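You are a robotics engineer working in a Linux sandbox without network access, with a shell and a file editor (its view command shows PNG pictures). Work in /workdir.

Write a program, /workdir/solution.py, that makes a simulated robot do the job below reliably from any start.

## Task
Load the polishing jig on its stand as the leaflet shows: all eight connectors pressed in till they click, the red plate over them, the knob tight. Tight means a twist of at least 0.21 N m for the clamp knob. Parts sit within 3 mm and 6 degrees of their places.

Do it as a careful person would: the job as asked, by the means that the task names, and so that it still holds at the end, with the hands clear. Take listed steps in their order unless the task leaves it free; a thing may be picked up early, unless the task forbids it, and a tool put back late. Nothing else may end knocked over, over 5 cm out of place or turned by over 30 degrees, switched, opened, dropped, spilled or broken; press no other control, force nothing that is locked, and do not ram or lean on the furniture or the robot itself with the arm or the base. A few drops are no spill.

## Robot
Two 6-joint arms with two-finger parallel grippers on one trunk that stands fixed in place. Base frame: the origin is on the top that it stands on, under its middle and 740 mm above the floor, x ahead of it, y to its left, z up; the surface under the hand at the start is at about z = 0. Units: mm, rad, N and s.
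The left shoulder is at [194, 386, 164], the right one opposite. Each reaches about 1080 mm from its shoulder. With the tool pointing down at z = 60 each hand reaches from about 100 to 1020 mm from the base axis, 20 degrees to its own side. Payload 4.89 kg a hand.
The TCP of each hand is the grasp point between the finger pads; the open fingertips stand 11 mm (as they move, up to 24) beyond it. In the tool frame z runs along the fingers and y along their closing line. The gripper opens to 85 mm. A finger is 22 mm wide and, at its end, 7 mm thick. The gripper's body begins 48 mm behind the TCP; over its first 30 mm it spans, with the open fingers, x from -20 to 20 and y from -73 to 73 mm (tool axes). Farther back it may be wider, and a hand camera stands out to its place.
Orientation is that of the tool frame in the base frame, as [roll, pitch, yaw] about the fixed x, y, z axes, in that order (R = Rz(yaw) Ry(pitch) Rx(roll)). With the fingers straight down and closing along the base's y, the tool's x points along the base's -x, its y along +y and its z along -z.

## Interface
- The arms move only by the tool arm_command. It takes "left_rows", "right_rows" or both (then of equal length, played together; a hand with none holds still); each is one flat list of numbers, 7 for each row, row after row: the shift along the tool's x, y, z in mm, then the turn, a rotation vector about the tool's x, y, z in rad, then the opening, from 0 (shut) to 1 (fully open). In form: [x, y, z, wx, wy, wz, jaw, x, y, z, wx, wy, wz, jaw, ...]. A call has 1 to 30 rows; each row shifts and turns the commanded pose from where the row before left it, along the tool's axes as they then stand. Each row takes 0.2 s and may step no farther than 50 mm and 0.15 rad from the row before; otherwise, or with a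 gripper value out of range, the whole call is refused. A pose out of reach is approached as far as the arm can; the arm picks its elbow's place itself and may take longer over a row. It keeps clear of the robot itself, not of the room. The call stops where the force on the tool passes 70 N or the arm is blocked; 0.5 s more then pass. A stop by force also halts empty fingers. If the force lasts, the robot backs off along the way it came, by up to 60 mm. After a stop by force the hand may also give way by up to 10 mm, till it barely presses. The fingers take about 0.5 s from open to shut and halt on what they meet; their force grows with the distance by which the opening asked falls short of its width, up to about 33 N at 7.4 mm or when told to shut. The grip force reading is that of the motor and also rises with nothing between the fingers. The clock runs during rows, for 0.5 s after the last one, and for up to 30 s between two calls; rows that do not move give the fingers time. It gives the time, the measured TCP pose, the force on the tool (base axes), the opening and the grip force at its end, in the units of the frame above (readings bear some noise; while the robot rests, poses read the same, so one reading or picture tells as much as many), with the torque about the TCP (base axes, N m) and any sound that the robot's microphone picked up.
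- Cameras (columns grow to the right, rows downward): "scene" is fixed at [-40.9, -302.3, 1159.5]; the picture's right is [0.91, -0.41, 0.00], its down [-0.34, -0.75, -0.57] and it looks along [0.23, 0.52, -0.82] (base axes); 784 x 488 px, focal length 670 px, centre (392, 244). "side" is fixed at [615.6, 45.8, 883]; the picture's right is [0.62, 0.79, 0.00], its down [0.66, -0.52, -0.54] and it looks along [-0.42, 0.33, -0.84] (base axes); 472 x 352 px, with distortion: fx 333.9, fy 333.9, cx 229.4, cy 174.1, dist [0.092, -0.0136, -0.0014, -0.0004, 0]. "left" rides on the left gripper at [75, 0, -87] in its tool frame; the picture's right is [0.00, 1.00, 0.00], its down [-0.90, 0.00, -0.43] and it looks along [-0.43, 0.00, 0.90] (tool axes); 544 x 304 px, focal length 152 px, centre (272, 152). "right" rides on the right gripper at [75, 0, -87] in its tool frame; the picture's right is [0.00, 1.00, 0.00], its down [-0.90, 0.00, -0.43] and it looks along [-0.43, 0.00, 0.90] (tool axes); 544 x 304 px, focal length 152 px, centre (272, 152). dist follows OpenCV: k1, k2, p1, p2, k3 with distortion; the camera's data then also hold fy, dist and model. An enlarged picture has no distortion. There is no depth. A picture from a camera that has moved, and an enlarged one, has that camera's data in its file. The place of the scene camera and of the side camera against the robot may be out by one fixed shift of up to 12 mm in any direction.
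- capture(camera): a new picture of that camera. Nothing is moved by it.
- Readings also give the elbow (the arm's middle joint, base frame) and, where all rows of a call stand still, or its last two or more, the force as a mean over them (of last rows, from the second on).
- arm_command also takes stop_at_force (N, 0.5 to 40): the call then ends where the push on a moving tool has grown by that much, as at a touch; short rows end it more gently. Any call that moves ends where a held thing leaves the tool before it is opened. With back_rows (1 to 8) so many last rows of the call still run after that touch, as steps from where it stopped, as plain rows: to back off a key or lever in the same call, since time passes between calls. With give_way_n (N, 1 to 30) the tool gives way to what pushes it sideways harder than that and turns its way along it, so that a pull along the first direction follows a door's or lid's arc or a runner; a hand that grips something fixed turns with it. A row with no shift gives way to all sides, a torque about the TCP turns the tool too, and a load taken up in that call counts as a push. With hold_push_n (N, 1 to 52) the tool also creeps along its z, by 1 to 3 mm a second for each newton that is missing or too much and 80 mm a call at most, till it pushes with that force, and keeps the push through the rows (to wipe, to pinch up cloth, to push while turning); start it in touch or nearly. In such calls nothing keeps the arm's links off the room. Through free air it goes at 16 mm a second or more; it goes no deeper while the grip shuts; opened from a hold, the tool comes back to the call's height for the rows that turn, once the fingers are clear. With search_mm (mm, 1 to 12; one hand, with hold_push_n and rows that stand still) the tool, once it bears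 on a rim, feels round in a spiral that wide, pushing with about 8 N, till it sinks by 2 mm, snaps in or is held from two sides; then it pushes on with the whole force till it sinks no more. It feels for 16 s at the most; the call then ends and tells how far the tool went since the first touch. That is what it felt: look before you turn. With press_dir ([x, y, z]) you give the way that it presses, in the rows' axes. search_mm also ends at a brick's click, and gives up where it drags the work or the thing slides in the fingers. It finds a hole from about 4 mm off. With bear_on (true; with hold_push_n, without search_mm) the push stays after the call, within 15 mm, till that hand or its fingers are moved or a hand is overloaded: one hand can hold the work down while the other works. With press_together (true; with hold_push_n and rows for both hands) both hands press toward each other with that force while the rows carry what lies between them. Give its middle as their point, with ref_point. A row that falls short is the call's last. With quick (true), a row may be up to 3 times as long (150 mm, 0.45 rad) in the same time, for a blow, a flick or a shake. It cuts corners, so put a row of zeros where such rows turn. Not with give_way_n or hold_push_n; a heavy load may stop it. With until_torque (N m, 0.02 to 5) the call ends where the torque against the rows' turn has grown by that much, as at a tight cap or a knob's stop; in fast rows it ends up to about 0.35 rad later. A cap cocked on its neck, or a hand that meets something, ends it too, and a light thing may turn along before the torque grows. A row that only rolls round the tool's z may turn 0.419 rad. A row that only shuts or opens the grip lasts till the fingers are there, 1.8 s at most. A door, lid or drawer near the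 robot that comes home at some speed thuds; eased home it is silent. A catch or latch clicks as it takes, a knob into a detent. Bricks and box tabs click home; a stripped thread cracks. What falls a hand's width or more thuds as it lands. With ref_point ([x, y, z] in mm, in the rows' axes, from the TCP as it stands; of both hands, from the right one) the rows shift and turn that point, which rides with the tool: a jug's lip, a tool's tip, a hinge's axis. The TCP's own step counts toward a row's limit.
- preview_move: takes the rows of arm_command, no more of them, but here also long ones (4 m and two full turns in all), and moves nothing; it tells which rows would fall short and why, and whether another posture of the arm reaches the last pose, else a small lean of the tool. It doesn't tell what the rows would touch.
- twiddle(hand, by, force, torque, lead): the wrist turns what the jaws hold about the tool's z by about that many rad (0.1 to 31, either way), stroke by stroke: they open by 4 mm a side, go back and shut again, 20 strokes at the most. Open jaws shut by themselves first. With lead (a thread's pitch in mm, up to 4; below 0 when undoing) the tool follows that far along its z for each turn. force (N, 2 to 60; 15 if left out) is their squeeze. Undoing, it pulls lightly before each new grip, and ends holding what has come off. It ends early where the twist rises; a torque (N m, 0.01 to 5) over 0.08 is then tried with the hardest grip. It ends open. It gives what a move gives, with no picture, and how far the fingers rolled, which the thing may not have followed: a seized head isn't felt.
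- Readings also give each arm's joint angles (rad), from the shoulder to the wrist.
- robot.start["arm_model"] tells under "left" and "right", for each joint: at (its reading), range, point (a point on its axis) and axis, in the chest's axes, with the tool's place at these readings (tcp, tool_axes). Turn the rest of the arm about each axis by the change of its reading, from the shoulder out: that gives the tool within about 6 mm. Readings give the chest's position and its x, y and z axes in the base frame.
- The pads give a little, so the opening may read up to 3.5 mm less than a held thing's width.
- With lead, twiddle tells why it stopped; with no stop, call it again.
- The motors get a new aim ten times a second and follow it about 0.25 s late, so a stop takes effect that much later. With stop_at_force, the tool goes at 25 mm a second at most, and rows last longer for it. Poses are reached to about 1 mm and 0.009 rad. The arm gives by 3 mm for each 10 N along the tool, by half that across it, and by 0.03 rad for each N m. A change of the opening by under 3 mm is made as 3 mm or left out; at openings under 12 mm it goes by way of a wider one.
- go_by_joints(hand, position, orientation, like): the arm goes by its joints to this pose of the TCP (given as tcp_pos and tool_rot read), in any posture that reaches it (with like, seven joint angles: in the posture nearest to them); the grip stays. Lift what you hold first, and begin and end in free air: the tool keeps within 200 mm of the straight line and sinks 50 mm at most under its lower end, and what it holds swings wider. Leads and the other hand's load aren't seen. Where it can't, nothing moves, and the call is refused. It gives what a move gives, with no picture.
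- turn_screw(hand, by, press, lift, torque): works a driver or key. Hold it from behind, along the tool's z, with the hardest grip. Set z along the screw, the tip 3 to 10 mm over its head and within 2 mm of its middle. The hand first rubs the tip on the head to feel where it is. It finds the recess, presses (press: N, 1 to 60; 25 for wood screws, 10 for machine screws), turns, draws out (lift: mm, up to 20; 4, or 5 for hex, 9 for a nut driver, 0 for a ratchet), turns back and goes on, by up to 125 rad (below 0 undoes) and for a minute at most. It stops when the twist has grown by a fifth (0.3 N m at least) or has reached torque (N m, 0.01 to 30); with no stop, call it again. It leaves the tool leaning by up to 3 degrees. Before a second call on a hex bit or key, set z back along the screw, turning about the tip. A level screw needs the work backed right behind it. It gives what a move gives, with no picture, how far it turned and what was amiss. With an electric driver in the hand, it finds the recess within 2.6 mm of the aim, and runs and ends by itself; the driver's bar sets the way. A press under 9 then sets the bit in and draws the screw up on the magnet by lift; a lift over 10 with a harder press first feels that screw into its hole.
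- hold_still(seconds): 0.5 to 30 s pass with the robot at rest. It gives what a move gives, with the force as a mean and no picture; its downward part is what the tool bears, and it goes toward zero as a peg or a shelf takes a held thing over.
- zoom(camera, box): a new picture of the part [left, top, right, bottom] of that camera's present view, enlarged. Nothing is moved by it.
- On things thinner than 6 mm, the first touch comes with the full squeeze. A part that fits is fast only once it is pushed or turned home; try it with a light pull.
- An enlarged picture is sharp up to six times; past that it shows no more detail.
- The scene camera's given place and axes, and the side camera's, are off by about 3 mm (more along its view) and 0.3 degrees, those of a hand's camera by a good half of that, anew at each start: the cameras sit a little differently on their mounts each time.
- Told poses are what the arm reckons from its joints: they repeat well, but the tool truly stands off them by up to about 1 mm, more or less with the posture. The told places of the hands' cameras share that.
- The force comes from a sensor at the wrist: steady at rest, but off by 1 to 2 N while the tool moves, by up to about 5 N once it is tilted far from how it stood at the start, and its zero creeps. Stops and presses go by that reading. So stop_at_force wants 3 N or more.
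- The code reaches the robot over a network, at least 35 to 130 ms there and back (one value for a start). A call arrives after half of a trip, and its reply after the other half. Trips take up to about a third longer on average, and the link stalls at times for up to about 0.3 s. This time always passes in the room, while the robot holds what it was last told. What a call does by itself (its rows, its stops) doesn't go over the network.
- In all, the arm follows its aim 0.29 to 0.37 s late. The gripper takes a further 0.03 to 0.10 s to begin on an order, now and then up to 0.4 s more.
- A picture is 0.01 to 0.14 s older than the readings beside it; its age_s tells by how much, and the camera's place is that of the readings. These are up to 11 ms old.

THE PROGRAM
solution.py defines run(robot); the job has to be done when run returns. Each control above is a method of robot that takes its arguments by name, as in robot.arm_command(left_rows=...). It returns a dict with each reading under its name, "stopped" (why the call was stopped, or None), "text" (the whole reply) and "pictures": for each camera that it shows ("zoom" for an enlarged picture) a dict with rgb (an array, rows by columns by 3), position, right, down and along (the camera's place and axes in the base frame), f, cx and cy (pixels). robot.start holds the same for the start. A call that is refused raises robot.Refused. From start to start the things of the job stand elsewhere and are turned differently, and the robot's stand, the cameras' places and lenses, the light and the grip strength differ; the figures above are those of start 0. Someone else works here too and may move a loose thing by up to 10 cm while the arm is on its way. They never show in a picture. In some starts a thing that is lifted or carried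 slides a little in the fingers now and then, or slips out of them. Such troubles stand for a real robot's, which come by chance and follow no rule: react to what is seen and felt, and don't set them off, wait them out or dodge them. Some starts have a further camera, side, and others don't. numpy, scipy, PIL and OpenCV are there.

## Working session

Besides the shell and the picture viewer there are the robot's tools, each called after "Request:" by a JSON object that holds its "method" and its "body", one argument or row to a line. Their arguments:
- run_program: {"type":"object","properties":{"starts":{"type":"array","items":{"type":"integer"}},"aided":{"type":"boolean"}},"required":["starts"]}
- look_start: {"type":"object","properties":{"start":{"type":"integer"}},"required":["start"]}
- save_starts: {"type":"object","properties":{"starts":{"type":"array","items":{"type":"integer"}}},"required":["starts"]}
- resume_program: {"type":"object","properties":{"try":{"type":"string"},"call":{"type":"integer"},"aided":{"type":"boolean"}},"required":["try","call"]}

Start 0 reads:
time: 0.0
left_tcp_pos: [284.1, 762.4, 265.4]
left_tool_rot: [3.14, 0.0, 3.141]
left_force: [0.0, 0.0, 0.0]
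left_ft_torque: [0.0, 0.0, 0.0]
left_opening: 85.3
left_grasp_force: 0.0
left_joint angles: [-1.325, -0.237, 0.0, 1.988, 1.752, 1.573, -1.325]
left_elbow: [43.0, 322.1, 577.1]
right_tcp_pos: [470.6, 58.8, 274.4]
right_tool_rot: [3.142, 0.0, 3.141]
right_force: [0.0, 0.0, 0.0]
right_ft_torque: [0.0, 0.0, 0.0]
right_opening: 85.3
right_grasp_force: 0.0
right_joint angles: [0.648, 0.305, 0.0, 1.4, 1.705, 1.571, 0.648]
right_elbow: [158.0, -336.9, 568.9]
chest position: [-0.0, 0.0, 164.1]
chest axes: [[1.0, -0.0004, 0.0], [0.0004, 1.0, 0.0], [0.0, 0.0, 1.0]]
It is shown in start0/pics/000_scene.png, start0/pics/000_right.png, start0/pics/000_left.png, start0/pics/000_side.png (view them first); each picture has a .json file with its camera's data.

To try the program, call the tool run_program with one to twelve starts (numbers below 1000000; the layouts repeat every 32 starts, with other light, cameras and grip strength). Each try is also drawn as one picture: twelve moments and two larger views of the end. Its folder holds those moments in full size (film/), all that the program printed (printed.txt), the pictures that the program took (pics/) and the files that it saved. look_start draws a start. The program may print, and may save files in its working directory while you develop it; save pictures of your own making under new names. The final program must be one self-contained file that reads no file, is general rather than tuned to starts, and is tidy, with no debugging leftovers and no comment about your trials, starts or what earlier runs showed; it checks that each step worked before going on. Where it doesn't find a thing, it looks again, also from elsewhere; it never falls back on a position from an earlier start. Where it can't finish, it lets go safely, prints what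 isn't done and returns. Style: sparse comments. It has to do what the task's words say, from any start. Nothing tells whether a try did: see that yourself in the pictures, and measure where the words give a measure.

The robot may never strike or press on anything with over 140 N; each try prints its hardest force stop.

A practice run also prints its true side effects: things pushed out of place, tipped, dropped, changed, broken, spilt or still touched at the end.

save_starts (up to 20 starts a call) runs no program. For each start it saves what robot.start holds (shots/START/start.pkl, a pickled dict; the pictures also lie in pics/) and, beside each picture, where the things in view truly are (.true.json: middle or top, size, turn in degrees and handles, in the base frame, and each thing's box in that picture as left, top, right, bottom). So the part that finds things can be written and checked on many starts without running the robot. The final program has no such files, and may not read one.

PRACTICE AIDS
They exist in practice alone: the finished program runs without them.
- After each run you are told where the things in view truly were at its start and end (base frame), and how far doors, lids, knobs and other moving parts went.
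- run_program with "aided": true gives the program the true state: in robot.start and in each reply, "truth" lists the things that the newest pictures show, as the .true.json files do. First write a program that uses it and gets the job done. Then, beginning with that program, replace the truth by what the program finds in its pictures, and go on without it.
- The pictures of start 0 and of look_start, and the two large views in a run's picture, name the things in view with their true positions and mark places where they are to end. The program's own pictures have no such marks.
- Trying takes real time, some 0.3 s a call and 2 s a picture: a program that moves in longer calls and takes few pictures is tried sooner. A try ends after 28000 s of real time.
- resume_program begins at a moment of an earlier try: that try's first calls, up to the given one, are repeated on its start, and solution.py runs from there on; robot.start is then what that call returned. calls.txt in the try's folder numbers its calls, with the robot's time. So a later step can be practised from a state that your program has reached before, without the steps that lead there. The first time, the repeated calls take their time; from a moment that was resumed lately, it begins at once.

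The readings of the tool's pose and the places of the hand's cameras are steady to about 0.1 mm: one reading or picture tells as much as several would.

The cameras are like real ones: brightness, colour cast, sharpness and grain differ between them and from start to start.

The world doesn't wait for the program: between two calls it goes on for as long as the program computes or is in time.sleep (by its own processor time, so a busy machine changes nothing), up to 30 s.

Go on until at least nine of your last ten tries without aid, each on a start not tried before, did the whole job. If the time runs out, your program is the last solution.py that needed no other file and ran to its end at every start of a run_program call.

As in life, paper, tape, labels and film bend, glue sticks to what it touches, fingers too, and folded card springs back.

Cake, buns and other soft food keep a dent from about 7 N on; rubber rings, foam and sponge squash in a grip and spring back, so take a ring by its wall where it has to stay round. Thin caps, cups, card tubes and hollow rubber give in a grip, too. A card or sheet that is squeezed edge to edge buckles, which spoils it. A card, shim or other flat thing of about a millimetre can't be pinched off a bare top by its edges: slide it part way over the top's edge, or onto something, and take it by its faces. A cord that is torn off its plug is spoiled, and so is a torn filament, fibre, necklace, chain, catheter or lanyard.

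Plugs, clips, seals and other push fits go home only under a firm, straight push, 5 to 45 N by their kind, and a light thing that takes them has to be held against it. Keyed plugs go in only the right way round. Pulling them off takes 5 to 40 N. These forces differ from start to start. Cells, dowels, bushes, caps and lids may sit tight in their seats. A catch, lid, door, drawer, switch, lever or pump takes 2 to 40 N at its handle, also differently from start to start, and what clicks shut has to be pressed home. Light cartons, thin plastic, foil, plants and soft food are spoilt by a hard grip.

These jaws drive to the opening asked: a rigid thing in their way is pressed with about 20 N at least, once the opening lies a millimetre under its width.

```bash
cd /workdir; ls -laR . | head -60; for f in start0/pics/*.json; do echo $f; cat $f; echo; done; nproc; free -g; python3 -V
```

```text
.:
total 16
drwxr-xr-x  4 agent agent 4096 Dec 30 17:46 .
drwxr-xr-x 22 root  root  4096 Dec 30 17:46 ..
drwxr-xr-x  2 agent agent 4096 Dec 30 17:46 pics
drwxr-xr-x  3 agent agent 4096 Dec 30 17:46 start0

./pics:
total 8
drwxr-xr-x 2 agent agent 4096 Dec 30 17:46 .
drwxr-xr-x 4 agent agent 4096 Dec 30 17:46 ..

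./start0:
total 12
drwxr-xr-x 3 agent agent 4096 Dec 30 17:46 .
drwxr-xr-x 4 agent agent 4096 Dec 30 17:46 ..
drwxr-xr-x 2 agent agent 4096 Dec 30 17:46 pics

./start0/pics:
total 1200
drwxr-xr-x 2 agent agent   4096 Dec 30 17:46 .
drwxr-xr-x 3 agent agent   4096 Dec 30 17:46 ..
-rw-r--r-- 1 agent agent    189 Jan  1  1970 000_left.json
-rw-r--r-- 1 agent agent 203973 Jan  1  1970 000_left.png
-rw-r--r-- 1 agent agent    192 Jan  1  1970 000_right.json
-rw-r--r-- 1 agent agent 246129 Jan  1  1970 000_right.png
-rw-r--r-- 1 agent agent    197 Jan  1  1970 000_scene.json
-rw-r--r-- 1 agent agent 501458 Jan  1  1970 000_scene.png
-rw-r--r-- 1 agent agent    271 Jan  1  1970 000_side.json
-rw-r--r-- 1 agent agent 244964 Jan  1  1970 000_side.png
start0/pics/000_left.json
{"position": [209.4, 763.3, 352.8], "right": [-0.0004, 1.0, 0.001], "down": [0.9027, -0.0, 0.4302], "along": [0.4302, 0.0011, -0.9027], "f": 151.7, "cx": 272.0, "cy": 152.0, "age_s": 0.013}
start0/pics/000_right.json
{"position": [395.5, 58.4, 361.8], "right": [-0.0001, 1.0, -0.0005], "down": [0.9026, 0.0003, 0.4305], "along": [0.4305, -0.0003, -0.9026], "f": 151.7, "cx": 272.0, "cy": 152.0, "age_s": 0.04}
start0/pics/000_scene.json
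{"position": [-40.9, -302.3, 1159.5], "right": [0.9122, -0.4097, 0.0], "down": [-0.3365, -0.7493, -0.5703], "along": [0.2337, 0.5203, -0.8214], "f": 670.4, "cx": 392.0, "cy": 244.0, "age_s": 0.087}
start0/pics/000_side.json
{"position": [615.6, 45.8, 883.0], "right": [0.6169, 0.7871, 0.0], "down": [0.6642, -0.5206, -0.5365], "along": [-0.4223, 0.331, -0.8439], "f": 333.9, "cx": 229.4, "cy": 174.1, "fy": 333.9, "dist": [0.092, -0.0136, -0.0014, -0.0004, 0], "model": "radial", "age_s": 0.034}
2
               total        used        free      shared  buff/cache   available
Mem:               3           0           3           0           0           3
Swap:              0           0           0
Python 3.13.15
```

View /workdir/start0/pics/000_scene.png

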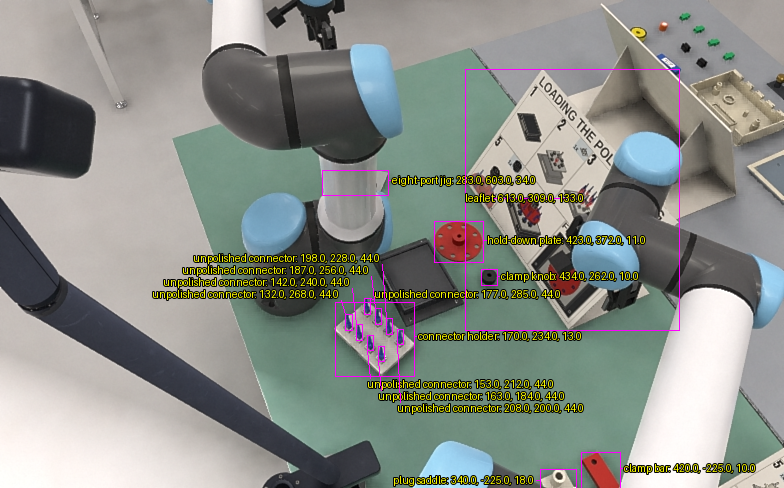

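View /workdir/start0/pics/000_right.png

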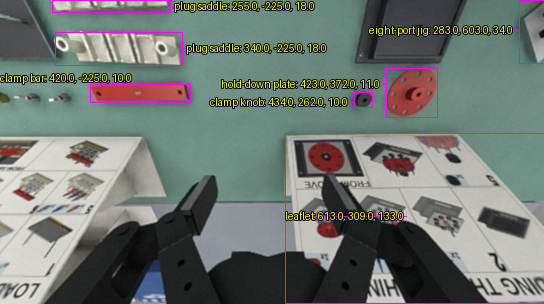

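View /workdir/start0/pics/000_left.png

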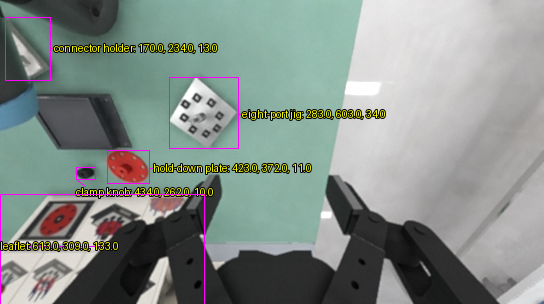

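View /workdir/start0/pics/000_side.png

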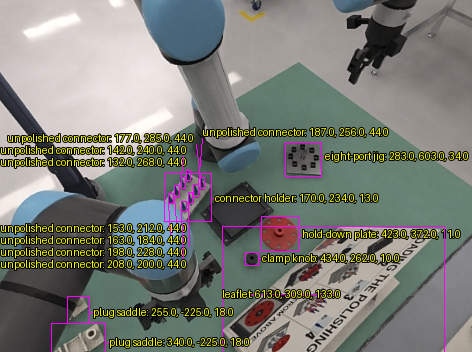

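Request:
{"method": "save_starts", "body": {
  "starts": [0,1,2,3,4,5,6,7,8,9,10,11,12,13,14,15]
}}

```text
shots/0: start.pkl, pics/000_scene.true.json, pics/000_right.true.json, pics/000_left.true.json, pics/000_side.true.json
shots/1: start.pkl, pics/000_scene.true.json, pics/000_right.true.json, pics/000_left.true.json, pics/000_side.true.json
shots/2: start.pkl, pics/000_scene.true.json, pics/000_right.true.json, pics/000_left.true.json, pics/000_side.true.json
shots/3: start.pkl, pics/000_scene.true.json, pics/000_right.true.json, pics/000_left.true.json, pics/000_side.true.json
shots/4: start.pkl, pics/000_scene.true.json, pics/000_right.true.json, pics/000_left.true.json, pics/000_side.true.json
shots/5: start.pkl, pics/000_scene.true.json, pics/000_right.true.json, pics/000_left.true.json, pics/000_side.true.json
shots/6: start.pkl, pics/000_scene.true.json, pics/000_right.true.json, pics/000_left.true.json, pics/000_side.true.json
shots/7: start.pkl, pics/000_scene.true.json, pics/000_right.true.json, pics/000_left.true.json, pics/000_side.true.json
shots/8: start.pkl, pics/000_scene.true.json, pics/000_right.true.json, pics/000_left.true.json, pics/000_side.true.json
shots/9: start.pkl, pics/000_scene.true.json, pics/000_right.true.json, pics/000_left.true.json, pics/000_side.true.json
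shots/10: start.pkl, pics/000_scene.true.json, pics/000_right.true.json, pics/000_left.true.json, pics/000_side.true.json
shots/11: start.pkl, pics/000_scene.true.json, pics/000_right.true.json, pics/000_left.true.json, pics/000_side.true.json
shots/12: start.pkl, pics/000_scene.true.json, pics/000_right.true.json, pics/000_left.true.json, pics/000_side.true.json
shots/13: start.pkl, pics/000_scene.true.json, pics/000_right.true.json, pics/000_left.true.json, pics/000_side.true.json
shots/14: start.pkl, pics/000_scene.true.json, pics/000_right.true.json, pics/000_left.true.json, pics/000_side.true.json
shots/15: start.pkl, pics/000_scene.true.json, pics/000_right.true.json, pics/000_left.true.json, pics/000_side.true.json
```

Request:
{"method": "save_starts", "body": {
  "starts": [16,17,18,19,20,21,22,23,24,25,26,27,28,29,30,31]
}}

```text
shots/16: start.pkl, pics/000_scene.true.json, pics/000_right.true.json, pics/000_left.true.json, pics/000_side.true.json
shots/17: start.pkl, pics/000_scene.true.json, pics/000_right.true.json, pics/000_left.true.json, pics/000_side.true.json
shots/18: start.pkl, pics/000_scene.true.json, pics/000_right.true.json, pics/000_left.true.json, pics/000_side.true.json
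shots/19: start.pkl, pics/000_scene.true.json, pics/000_right.true.json, pics/000_left.true.json, pics/000_side.true.json
shots/20: start.pkl, pics/000_scene.true.json, pics/000_right.true.json, pics/000_left.true.json, pics/000_side.true.json
shots/21: start.pkl, pics/000_scene.true.json, pics/000_right.true.json, pics/000_left.true.json, pics/000_side.true.json
shots/22: start.pkl, pics/000_scene.true.json, pics/000_right.true.json, pics/000_left.true.json, pics/000_side.true.json
shots/23: start.pkl, pics/000_scene.true.json, pics/000_right.true.json, pics/000_left.true.json, pics/000_side.true.json
shots/24: start.pkl, pics/000_scene.true.json, pics/000_right.true.json, pics/000_left.true.json, pics/000_side.true.json
shots/25: start.pkl, pics/000_scene.true.json, pics/000_right.true.json, pics/000_left.true.json, pics/000_side.true.json
shots/26: start.pkl, pics/000_scene.true.json, pics/000_right.true.json, pics/000_left.true.json, pics/000_side.true.json
shots/27: start.pkl, pics/000_scene.true.json, pics/000_right.true.json, pics/000_left.true.json, pics/000_side.true.json
shots/28: start.pkl, pics/000_scene.true.json, pics/000_right.true.json, pics/000_left.true.json, pics/000_side.true.json
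shots/29: start.pkl, pics/000_scene.true.json, pics/000_right.true.json, pics/000_left.true.json, pics/000_side.true.json
shots/30: start.pkl, pics/000_scene.true.json, pics/000_right.true.json, pics/000_left.true.json, pics/000_side.true.json
shots/31: start.pkl, pics/000_scene.true.json, pics/000_right.true.json, pics/000_left.true.json, pics/000_side.true.json
```

```bash
cd /workdir; ls -R shots/0 shots/1; cat shots/0/pics/000_scene.true.json; echo; python3 -c "
import pickle
d=pickle.load(open('shots/0/start.pkl','rb'))
for k,v in d.items():
    if k=='pictures':
        for c,p in v.items(): print(c,{a:(b if a!='rgb' else b.shape) for a,b in p.items()})
    else: print(k,v)
"; pip list 2>/dev/null
```

```text
shots/0:
pics
start.pkl

shots/0/pics:
000_left.json
000_left.png
000_left.true.json
000_right.json
000_right.png
000_right.true.json
000_scene.json
000_scene.png
000_scene.true.json
000_side.json
000_side.png
000_side.true.json

shots/1:
pics
start.pkl

shots/1/pics:
000_left.json
000_left.png
000_left.true.json
000_right.json
000_right.png
000_right.true.json
000_scene.json
000_scene.png
000_scene.true.json
000_side.json
000_side.png
000_side.true.json
{"time_s": 0.0, "things": [{"name": "eight-port jig", "centre": [283.0, 603.0, 34.0], "size": [120.0, 104.0, 69.0], "yaw": -42.0, "tilt": 0, "foot_top_z": [0.0, 69.0], "box": [322, 170, 388, 195]}, {"name": "hold-down plate", "centre": [423.0, 372.0, 11.0], "size": [102.0, 102.0, 22.0], "yaw": -179.0, "tilt": 0, "foot_top_z": [0.0, 22.0], "box": [434, 221, 483, 262]}, {"name": "clamp knob", "centre": [434.0, 262.0, 10.0], "size": [30.0, 30.0, 20.0], "yaw": -81.0, "tilt": 0, "foot_top_z": [0.0, 20.0], "box": [481, 269, 497, 285]}, {"name": "unpolished connector", "centre": [132.0, 268.0, 44.0], "size": [9.0,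 8.0, 55.0], "yaw": -70.0, "tilt": 0, "foot_top_z": [16.0, 71.0], "box": [345, 314, 352, 330]}, {"name": "unpolished connector", "centre": [142.0, 240.0, 44.0], "size": [9.0, 8.0, 55.0], "yaw": -70.0, "tilt": 0, "foot_top_z": [16.0, 71.0], "box": [356, 324, 362, 340]}, {"name": "unpolished connector", "centre": [153.0, 212.0, 44.0], "size": [9.0, 8.0, 55.0], "yaw": -70.0, "tilt": 0, "foot_top_z": [16.0, 71.0], "box": [367, 335, 373, 350]}, {"name": "unpolished connector", "centre": [163.0, 184.0, 44.0], "size": [9.0, 8.0, 55.0], "yaw": -70.0, "tilt": 0, "foot_top_z": [16.0, 71.0], "box": [378, 346, 384, 361]}, {"name": "unpolished connector", "centre": [177.0, 285.0, 44.0], "size": [9.0, 8.0, 55.0], "yaw": -70.0, "tilt": 0, "foot_top_z": [16.0, 71.0], "box": [364, 298, 370, 314]}, {"name": "unpolished connector", "centre": [187.0, 256.0, 44.0], "size": [9.0, 8.0, 55.0], "yaw": -70.0, "tilt": 0, "foot_top_z": [16.0, 71.0], "box": [375, 308, 381, 324]}, {"name": "unpolished connector", "centre": [198.0, 228.0, 44.0], "size": [9.0, 8.0, 55.0], "yaw": -70.0, "tilt": 0, "foot_top_z": [16.0, 71.0], "box": [386, 318, 392, 334]}, {"name": "unpolished connector", "centre": [208.0, 200.0, 44.0], "size": [9.0, 8.0, 55.0], "yaw": -70.0, "tilt": 0, "foot_top_z": [16.0, 71.0], "box": [397, 329, 403, 344]}, {"name": "leaflet", "centre": [613.0, 309.0, 133.0], "size": [420.0, 193.0, 265.0], "yaw": -89.0, "tilt": 0, "foot_top_z": [0.0, 265.0], "box": [465, 69, 679, 330]}, {"name": "clamp bar", "centre": [420.0, -225.0, 10.0], "size": [200.0, 32.0, 19.0], "yaw": -89.0, "tilt": 0, "foot_top_z": [0.0, 19.0], "box": [581, 452, 620, 488]}, {"name": "plug saddle", "centre": [340.0, -225.0, 18.0], "size": [200.0, 46.0, 36.0], "yaw": -92.0, "tilt": 0, "foot_top_z": [0.0, 36.0], "box": [540, 469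, 576, 488]}, {"name": "connector holder", "centre": [170.0, 234.0, 13.0], "size": [132.0, 88.0, 25.0], "yaw": -70.0, "tilt": 0, "foot_top_z": [0.0, 25.0], "box": [335, 302, 414, 376]}, {"name": "plug saddle", "centre": [255.0, -225.0, 18.0], "size": [200.0, 46.0, 36.0], "yaw": -88.0, "tilt": 0, "foot_top_z": [0.0, 36.0]}]}
stopped None
text time: 0.0
left_tcp_pos: [284.1, 762.4, 265.4]
left_tool_rot: [3.14, 0.0, 3.141]
left_force: [0.0, 0.0, 0.0]
left_ft_torque: [0.0, 0.0, 0.0]
left_opening: 85.3
left_grasp_force: 0.0
left_joint angles: [-1.325, -0.237, 0.0, 1.988, 1.752, 1.573, -1.325]
left_elbow: [43.0, 322.1, 577.1]
right_tcp_pos: [470.6, 58.8, 274.4]
right_tool_rot: [3.142, 0.0, 3.141]
right_force: [0.0, 0.0, 0.0]
right_ft_torque: [0.0, 0.0, 0.0]
right_opening: 85.3
right_grasp_force: 0.0
right_joint angles: [0.648, 0.305, 0.0, 1.4, 1.705, 1.571, 0.648]
right_elbow: [158.0, -336.9, 568.9]
chest position: [-0.0, 0.0, 164.1]
chest axes: [[1.0, -0.0004, 0.0], [0.0004, 1.0, 0.0], [0.0, 0.0, 1.0]]
time 0.0
left_tcp_pos [284.1, 762.4, 265.4]
left_tool_rot [3.14, 0.0, 3.141]
left_force [0.0, 0.0, 0.0]
left_ft_torque [0.0, 0.0, 0.0]
left_opening 85.3
left_grasp_force 0.0
left_joint angles [-1.325, -0.237, 0.0, 1.988, 1.752, 1.573, -1.325]
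left_elbow [43.0, 322.1, 577.1]
right_tcp_pos [470.6, 58.8, 274.4]
right_tool_rot [3.142, 0.0, 3.141]
right_force [0.0, 0.0, 0.0]
right_ft_torque [0.0, 0.0, 0.0]
right_opening 85.3
right_grasp_force 0.0
right_joint angles [0.648, 0.305, 0.0, 1.4, 1.705, 1.571, 0.648]
right_elbow [158.0, -336.9, 568.9]
chest position [-0.0, 0.0, 164.1]
chest axes [[1.0, -0.0004, 0.0], [0.0004, 1.0, 0.0], [0.0, 0.0, 1.0]]
scene {'position': array([ -40.9, -302.3, 1159.5]), 'right': array([ 0.9122, -0.4097,  0.    ]), 'down': array([-0.3365, -0.7493, -0.5703]), 'along': array([ 0.2337,  0.5203, -0.8214]), 'f': 670.4, 'cx': 392.0, 'cy': 244.0, 'age_s': 0.087, 'rgb': (488, 784, 3)}
right {'position': array([395.5,  58.4, 361.8]), 'right': array([-1.e-04,  1.e+00, -5.e-04]), 'down': array([9.026e-01, 3.000e-04, 4.305e-01]), 'along': array([ 4.305e-01, -3.000e-04, -9.026e-01]), 'f': 151.7, 'cx': 272.0, 'cy': 152.0, 'age_s': 0.04, 'rgb': (304, 544, 3)}
left {'position': array([209.4, 763.3, 352.8]), 'right': array([-4.e-04,  1.e+00,  1.e-03]), 'down': array([ 0.9027, -0.    ,  0.4302]), 'along': array([ 0.4302,  0.0011, -0.9027]), 'f': 151.7, 'cx': 272.0, 'cy': 152.0, 'age_s': 0.013, 'rgb': (304, 544, 3)}
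side {'position': array([615.6,  45.8, 883. ]), 'right': array([0.6169, 0.7871, 0.    ]), 'down': array([ 0.6642, -0.5206, -0.5365]), 'along': array([-0.4223,  0.331 , -0.8439]), 'f': 333.9, 'cx': 229.4, 'cy': 174.1, 'fy': 333.9, 'dist': array([ 0.092 , -0.0136, -0.0014, -0.0004,  0.    ]), 'model': 'radial', 'age_s': 0.034, 'rgb': (352, 472, 3)}
arm_model {'left': {'at': [-1.32505, -0.23667, 0.0, 1.98706, 1.75249, 1.57167, -1.32523], 'range': [[-2.96706, 2.96706], [-1.65806, 1.95477], [0.0, 0.0], [0.03491, 2.86234], [-1.15192, 4.76475], [-2.96706, 2.96706], [-3.05433, 3.05433]], 'point': [[60.0, 420.0, 0.0], [193.9, 386.4, 0.0], [193.9, 386.4, 0.0], [42.5, 321.7, 413.2], [136.4, 695.8, 343.1], [259.6, 664.9, 343.1], [283.9, 762.1, 243.3]], 'axis': [[0.0, 0.0, -1.0], [-0.9699, 0.2433, 0.0], [0.0, 0.0, 0.0], [-0.9699, 0.2433, 0.0], [0.9699, -0.2433, 0.0], [0.2433, 0.9699, 0.002], [0.0004, -0.0022, 1.0]], 'slides': [False, False, False, False, False, False, False], 'tcp': [283.8, 762.4, 101.3], 'tool_axes': [[-1.0, 0.0002, 0.0004], [0.0002, 1.0, 0.0022], [-0.0004, 0.0022, -1.0]]}, 'right': {'at': [0.64804, 0.30631, 0.0, 1.39923, 1.70536, 1.57045, 0.64822], 'range': [[-2.96706, 2.96706], [-1.65806, 1.95477], [0.0, 0.0], [0.03491, 2.86234], [-1.15192, 4.76475], [-2.96706, 2.96706], [-3.05433, 3.05433]], 'point': [[60.0, -420.0, 0.0], [-23.3, -310.0, 0.0], [-23.3, -310.0, 0.0], [157.9, -337.1, 405.3], [467.6, -102.6, 352.6], [391.0, -1.3, 352.6], [470.7, 59.0, 252.6]], 'axis': [[0.0, 0.0, 1.0], [-0.6036, 0.7973, 0.0], [0.0, 0.0, 0.0], [-0.6036, 0.7973, 0.0], [0.6036, -0.7973, 0.0], [-0.7973, -0.6036, 0.0001], [-0.0003, 0.0001, -1.0]], 'slides': [False, False, False, False, False, False, False], 'tcp': [470.6, 59.0, 110.6], 'tool_axes': [[-1.0, 0.0002, 0.0003], [0.0002, 1.0, 0.0001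], [-0.0003, 0.0001, -1.0]]}}
```

```bash
cd /workdir; mkdir -p tools out; cat > tools/summ.py <<'E'
import json,glob,pickle,numpy as np
for s in range(32):
    d=pickle.load(open(f'shots/{s}/start.pkl','rb'))
    T={}
    for f in glob.glob(f'shots/{s}/pics/*.true.json'):
        for t in json.load(open(f))['things']:
            T[(t['name'],tuple(t['centre']))]=t
    print('==',s,list(d['pictures']),'L',d['left_tcp_pos'],'R',d['right_tcp_pos'],'chest',d['chest position'],d['chest axes'][0], 'scene',d['pictures']['scene']['position'],d['pictures']['scene']['f'])
    o=[]
    for (n,c),t in sorted(T.items()):
        if n in('eight-port jig','hold-down plate','clamp knob','connector holder','leaflet'):
            o.append(f"{n.split()[-1]} {[int(x) for x in c]} y{t['yaw']:.0f}"+(f" {[int(x) for x in t['size']]}" if s<4 else ''))
    print('   ','; '.join(o))
    print('   ',sorted(set(n for n,c in T if n not in ('eight-port jig','hold-down plate','clamp knob','connector holder','leaflet'))))
E
python3 tools/summ.py
```

```text
== 0 ['scene', 'right', 'left', 'side'] L [284.1, 762.4, 265.4] R [470.6, 58.8, 274.4] chest [-0.0, 0.0, 164.1] [1.0, -0.0004, 0.0] scene [ -40.9 -302.3 1159.5] 670.4
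    knob [434, 262, 10] y-81 [30, 30, 20]; holder [170, 234, 13] y-70 [132, 88, 25]; jig [283, 603, 34] y-42 [120, 104, 69]; plate [423, 372, 11] y-179 [102, 102, 22]; leaflet [613, 309, 133] y-89 [420, 193, 265]
    ['clamp bar', 'plug saddle', 'unpolished connector']
== 1 ['scene', 'right', 'left', 'side'] L [473.1, -39.1, 300.7] R [499.0, -559.0, 304.7] chest [0.0, -0.1, 164.1] [1.0, -0.0004, 0.0] scene [ 831.2 -578.4  740.3] 599.1
    knob [293, -190, 10] y-109 [30, 30, 20]; jig [194, 74, 34] y-111 [120, 104, 69]; plate [443, -192, 11] y173 [102, 102, 22]; leaflet [618, -870, 133] y-90 [420, 193, 265]; leaflet [624, -79, 133] y-89 [420, 193, 265]
    ['clamp bar', 'plug saddle', 'unpolished connector']
== 2 ['scene', 'right', 'left', 'side'] L [316.4, 788.8, 305.5] R [388.2, 22.1, 331.7] chest [0.1, -0.1, 163.9] [1.0, -0.0004, 0.0] scene [  95.4 1150.5  686.9] 608.2
    knob [397, 436, 10] y55 [30, 30, 20]; holder [349, 289, 13] y-72 [132, 88, 25]; jig [134, 728, 34] y86 [120, 104, 69]; plate [325, 661, 11] y36 [102, 102, 22]; leaflet [572, 497, 133] y-91 [420, 193, 265]
    ['clamp bar', 'plug saddle', 'unpolished connector']
== 3 ['scene', 'right', 'left', 'side'] L [350.4, 897.7, 277.8] R [474.4, 20.1, 274.8] chest [0.2, 0.1, 164.1] [1.0, -0.0004, 0.0] scene [910.5 107.2 744.5] 664.5
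    knob [299, 577, 10] y7 [30, 30, 20]; holder [313, 234, 13] y-122 [132, 88, 25]; jig [228, 702, 34] y64 [120, 104, 69]; plate [374, 670, 11] y-83 [102, 102, 22]; leaflet [569, -320, 133] y-90 [420, 193, 265]
    ['clamp bar', 'plug saddle', 'unpolished connector']
== 4 ['scene', 'right', 'left', 'side'] L [474.0, -24.6, 246.2] R [138.8, -785.1, 268.1] chest [-0.0, -0.1, 164.1] [1.0, 0.0002, 0.0] scene [ 773.  -352.6  936.8] 666.5
    knob [296, -160, 10] y68; jig [83, -99, 34] y-125; plate [76, 109, 11] y130; leaflet [418, -30, 133] y-47; leaflet [570, 344, 133] y135
    ['unpolished connector']
== 5 ['scene', 'right', 'left', 'side'] L [310.8, 783.4, 279.5] R [474.4, 18.1, 298.2] chest [0.1, 0.0, 164.1] [1.0, -0.0004, 0.0] scene [846.9  -9.  706.9] 657.2
    knob [407, 264, 10] y133; holder [307, 271, 13] y-83; jig [226, 643, 34] y-21; plate [378, 643, 11] y-76; leaflet [569, -320, 133] y-90
    ['clamp bar', 'plug saddle', 'unpolished connector']
== 6 ['scene', 'right', 'left', 'side'] L [166.9, 807.7, 322.2] R [474.8, 8.2, 298.7] chest [-0.2, 0.0, 164.1] [1.0, -0.0004, 0.0] scene [858.6 155.2 834.2] 593.8
    knob [281, 671, 10] y88; jig [99, 830, 34] y-119; plate [279, 792, 11] y-40; leaflet [569, -220, 133] y-90
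    ['clamp bar', 'fixture base', 'plug saddle', 'unpolished connector']
== 7 ['scene', 'right', 'left', 'side'] L [298.8, 772.4, 270.0] R [474.9, 5.8, 328.7] chest [0.2, 0.0, 164.1] [1.0, -0.0004, 0.0] scene [-100.  -214.9  809. ] 592.4
    knob [199, 389, 10] y-151; jig [153, 672, 34] y146; plate [428, 507, 11] y58
    ['clamp bar', 'plug saddle', 'unpolished connector']
== 8 ['scene', 'right', 'left', 'side'] L [350.8, 894.2, 276.6] R [466.8, 87.3, 305.6] chest [-0.1, -0.3, 163.9] [1.0, -0.0004, 0.0] scene [937.6 784.1 723.9] 524.0
    knob [324, 550, 10] y-22; holder [260, 260, 13] y-87; jig [242, 696, 34] y-79; plate [501, 689, 11] y150; leaflet [591, 384, 133] y-93
    ['clamp bar', 'plug saddle', 'unpolished connector']
== 9 ['scene', 'right', 'left', 'side'] L [145.7, 790.0, 264.9] R [472.7, 50.3, 259.5] chest [-0.1, 0.1, 164.0] [1.0, -0.0004, 0.0] scene [1043.7  649.6 1082.6] 670.4
    knob [364, 479, 10] y-47; holder [231, 306, 13] y-88; jig [149, 631, 34] y-149; plate [376, 679, 11] y-47; leaflet [569, -320, 133] y-90
    ['clamp bar', 'plug saddle', 'unpolished connector']
== 10 ['scene', 'right', 'left', 'side'] L [350.1, 897.5, 271.9] R [474.5, 22.1, 270.7] chest [-0.1, -0.1, 164.2] [1.0, -0.0004, 0.0] scene [-108.9   72.5  856.8] 295.2
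    knob [329, 461, 10] y56; holder [269, 241, 13] y-90; jig [192, 647, 34] y59; plate [390, 744, 11] y90; leaflet [569, -320, 133] y-90
    ['clamp bar', 'plug saddle', 'unpolished connector']
== 11 ['scene', 'right', 'left', 'side'] L [145.8, 789.3, 284.0] R [469.4, 68.9, 270.9] chest [-0.1, 0.0, 163.9] [1.0, -0.0004, 0.0] scene [841.5 593.  792.1] 607.8
    knob [349, 282, 10] y88; holder [220, 330, 13] y-99; jig [340, 725, 34] y1; plate [134, 695, 11] y-28; leaflet [569, -220, 133] y-90
    ['clamp bar', 'plug saddle', 'unpolished connector']
== 12 ['scene', 'right', 'left', 'side'] L [300.2, 774.0, 253.8] R [385.5, 46.2, 326.9] chest [-0.0, 0.1, 164.0] [1.0, 0.0, 0.0] scene [861.3 271.4 735.9] 539.0
    knob [298, 268, 10] y160; holder [177, 259, 13] y-112; jig [168, 638, 34] y67; plate [343, 596, 11] y-79
    ['clamp bar', 'plug saddle', 'unpolished connector']
== 13 ['scene', 'right', 'left', 'side'] L [432.4, 484.6, 274.1] R [466.5, 87.1, 265.6] chest [-0.0, 0.0, 164.0] [1.0, -0.0004, 0.0] scene [ 39.4 979.1 732. ] 640.2
    knob [436, 415, 10] y-30; holder [279, 208, 13] y-91; jig [231, 611, 34] y85; plate [373, 637, 11] y-168; leaflet [626, 440, 133] y-89
    ['clamp bar', 'plug saddle', 'unpolished connector']
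== 14 ['scene', 'right', 'left', 'side'] L [385.1, -50.9, 346.3] R [392.1, -453.8, 274.3] chest [-0.2, 0.0, 164.2] [1.0, 0.0002, 0.0] scene [ 773.4 -217.7  793.1] 484.6
    knob [253, -146, 10] y-110; holder [388, -317, 13] y-40; jig [18, -180, 34] y-163; plate [87, 78, 11] y-42; leaflet [479, -48, 133] y-41
    ['clamp bar', 'plug saddle', 'unpolished connector']
== 15 ['scene', 'right', 'left', 'side'] L [542.6, 573.1, 245.9] R [386.1, 47.4, 320.0] chest [0.0, -0.0, 163.9] [1.0, -0.0004, 0.0] scene [-26.1 785.7 846.4] 670.4
    knob [343, 373, 10] y-145; holder [353, 248, 13] y-118; jig [316, 668, 34] y165; plate [366, 502, 11] y-66; leaflet [569, 470, 133] y-90
    ['clamp bar', 'plug saddle', 'unpolished connector']
== 16 ['scene', 'right', 'left', 'side'] L [551.5, 581.1, 307.5] R [474.7, 16.0, 253.1] chest [0.2, 0.1, 164.0] [1.0, -0.0004, 0.0] scene [ -65.8 -215.9  791.2] 609.0
    knob [293, 92, 10] y-109; holder [162, 176, 13] y-76; jig [147, 633, 34] y-25; plate [370, 547, 11] y65; leaflet [621, 409, 133] y-91
    ['clamp bar', 'plug saddle', 'unpolished connector']
== 17 ['scene', 'right', 'left', 'side'] L [474.2, -5.7, 297.7] R [343.9, -499.7, 290.3] chest [-0.0, -0.1, 163.9] [1.0, 0.0002, 0.0] scene [1078.4  -44.9 1015.6] 670.4
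    knob [398, -409, 10] y-77; holder [415, -268, 13] y-45; jig [12, -264, 34] y131; plate [97, 151, 11] y-48; leaflet [448, -25, 133] y-43; leaflet [570, 344, 133] y135
    ['plug saddle', 'unpolished connector']
== 18 ['scene', 'right', 'left', 'side'] L [560.6, -24.5, 303.3] R [424.9, -642.2, 339.0] chest [0.1, -0.2, 163.8] [1.0, 0.0, 0.0] scene [ 591.3 1176.8 1155.1] 670.4
    knob [144, -305, 10] y-47; jig [292, 196, 34] y37; plate [420, -113, 11] y71; leaflet [619, -870, 133] y-90; leaflet [628, -84, 133] y-90
    ['clamp bar', 'plug saddle', 'unpolished connector']
== 19 ['scene', 'right', 'left', 'side'] L [412.5, 498.8, 320.9] R [468.0, 81.2, 331.7] chest [-0.1, 0.0, 164.1] [1.0, -0.0004, 0.0] scene [  48.2 -169.6  826.8] 650.3
    knob [311, 193, 10] y-107; holder [198, 229, 13] y-100; jig [171, 625, 34] y-2; plate [398, 629, 11] y113; leaflet [608, 379, 133] y-94
    ['clamp bar', 'plug saddle', 'unpolished connector']
== 20 ['scene', 'right', 'left', 'side'] L [164.6, 804.2, 314.3] R [473.9, 21.8, 250.2] chest [-0.0, 0.1, 163.9] [1.0, -0.0004, 0.0] scene [852.4 -62.8 629.5] 618.5
    knob [260, 547, 10] y22; jig [158, 697, 34] y84; plate [410, 665, 11] y-48; leaflet [619, -370, 133] y-90
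    ['clamp bar', 'plug saddle', 'unpolished connector']
== 21 ['scene', 'right', 'left', 'side'] L [434.1, 475.5, 248.8] R [386.8, 34.1, 339.5] chest [0.1, -0.1, 163.9] [1.0, -0.0004, 0.0] scene [ -48.1 -120.9  840.8] 506.0
    knob [288, 170, 10] y-133; holder [180, 152, 13] y-98; jig [249, 553, 34] y-18; plate [416, 442, 11] y-95; leaflet [619, 281, 133] y-89
    ['clamp bar', 'plug saddle', 'unpolished connector']
== 22 ['scene', 'right', 'left', 'side'] L [301.4, 774.4, 250.0] R [472.5, 45.7, 293.9] chest [-0.0, -0.0, 163.8] [1.0, -0.0004, 0.0] scene [719.3 248.7 911.6] 522.1
    knob [394, 342, 10] y161; holder [288, 241, 13] y-88; jig [117, 663, 34] y-135; plate [310, 632, 11] y-65; leaflet [569, -320, 133] y-90
    ['clamp bar', 'plug saddle', 'unpolished connector']
== 23 ['scene', 'right', 'left', 'side'] L [353.3, 501.2, 327.4] R [474.0, 26.9, 268.4] chest [-0.1, -0.1, 163.9] [1.0, -0.0004, 0.0] scene [-105.7 1061.5  726.7] 576.2
    knob [375, 389, 10] y-173; holder [355, 265, 13] y-62; jig [136, 677, 34] y104; plate [343, 656, 11] y147; leaflet [565, 438, 133] y-93
    ['clamp bar', 'plug saddle', 'unpolished connector']
== 24 ['scene', 'right', 'left', 'side'] L [345.8, 486.6, 252.9] R [385.6, 48.6, 321.7] chest [-0.1, -0.0, 163.9] [1.0, 0.0, 0.0] scene [-241.6 1002.8  865.7] 498.8
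    knob [400, 492, 10] y-38; holder [342, 348, 13] y-75; jig [54, 738, 34] y-167; plate [326, 779, 11] y45; leaflet [544, 457, 133] y-92
    ['clamp bar', 'plug saddle', 'unpolished connector']
== 25 ['scene', 'right', 'left', 'side'] L [303.1, 775.9, 343.4] R [469.6, 69.0, 261.4] chest [-0.0, -0.1, 163.9] [1.0, -0.0004, 0.0] scene [931.9 716.9 610.8] 610.1
    knob [188, 334, 10] y-53; holder [307, 241, 13] y-94; jig [215, 683, 34] y-101; plate [405, 562, 11] y-138; leaflet [619, 420, 133] y-90
    ['clamp bar', 'plug saddle', 'unpolished connector']
== 26 ['scene', 'right', 'left', 'side'] L [350.8, 888.3, 343.4] R [387.8, 31.9, 318.7] chest [-0.1, -0.3, 164.0] [1.0, 0.0, 0.0] scene [1194.4  404.2 1002.1] 670.4
    knob [243, 574, 10] y-2; holder [288, 297, 13] y-130; jig [260, 726, 34] y11; plate [372, 538, 11] y-89
    ['clamp bar', 'plug saddle', 'unpolished connector']
== 27 ['scene', 'right', 'left', 'side'] L [208.0, 916.9, 254.0] R [388.0, 18.5, 329.8] chest [0.2, -0.1, 164.0] [1.0, -0.0004, 0.0] scene [656.7  72.5 911.4] 670.4
    knob [404, 654, 10] y122; jig [131, 699, 34] y-98; plate [311, 789, 11] y18; leaflet [569, -220, 133] y-90
    ['clamp bar', 'fixture base', 'plug saddle', 'unpolished connector']
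== 28 ['scene', 'right', 'left', 'side'] L [212.7, 1197.0, 361.1] R [473.5, 34.8, 274.3] chest [0.2, 0.1, 164.0] [1.0, -0.0004, 0.0] scene [1130.5 1372.8  962.5] 670.4
    knob [418, 476, 10] y62; jig [100, 625, 34] y144; plate [244, 794, 11] y-6; leaflet [569, -220, 133] y-90
    ['clamp bar', 'fixture base', 'plug saddle', 'unpolished connector']
== 29 ['scene', 'right', 'left', 'side'] L [351.5, 891.8, 285.4] R [470.6, 64.9, 245.2] chest [-0.1, -0.1, 164.1] [1.0, -0.0004, 0.0] scene [897.8 667.6 795. ] 574.2
    knob [317, 535, 10] y-66; holder [267, 182, 13] y-126; jig [434, 539, 34] y180; plate [319, 724, 11] y177; leaflet [610, 433, 133] y-89
    ['clamp bar', 'plug saddle', 'unpolished connector']
== 30 ['scene', 'right', 'left', 'side'] L [434.1, 537.4, 247.5] R [386.9, 34.4, 349.3] chest [-0.1, 0.1, 164.0] [1.0, -0.0004, 0.0] scene [-88.2  46.5 852.1] 356.0
    knob [409, 250, 10] y-108; holder [212, 205, 13] y-57; jig [358, 670, 34] y-169; plate [434, 369, 11] y-178; leaflet [619, 420, 133] y-90
    ['clamp bar', 'plug saddle', 'unpolished connector']
== 31 ['scene', 'right', 'left', 'side'] L [138.1, 785.2, 311.0] R [465.4, 93.0, 307.8] chest [-0.0, 0.0, 164.2] [1.0, -0.0004, 0.0] scene [881.  151.3 679.6] 598.4
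    knob [358, 527, 10] y-52; holder [270, 303, 13] y-70; jig [151, 614, 34] y-47; plate [334, 679, 11] y-113; leaflet [568, 450, 133] y-92
    ['clamp bar', 'plug saddle', 'unpolished connector']
```

```bash
cd /workdir; python3 -c "
from PIL import Image
import numpy as np
for k in range(2):
    W=Image.new('RGB',(4*490,4*305))
    for i in range(16):
        im=Image.open(f'shots/{k*16+i}/pics/000_scene.png').resize((490,305),Image.LANCZOS)
        W.paste(im,((i%4)*490,(i//4)*305))
    W.save(f'out/scenes{k}.png')
"
```

```text
(no output)
```

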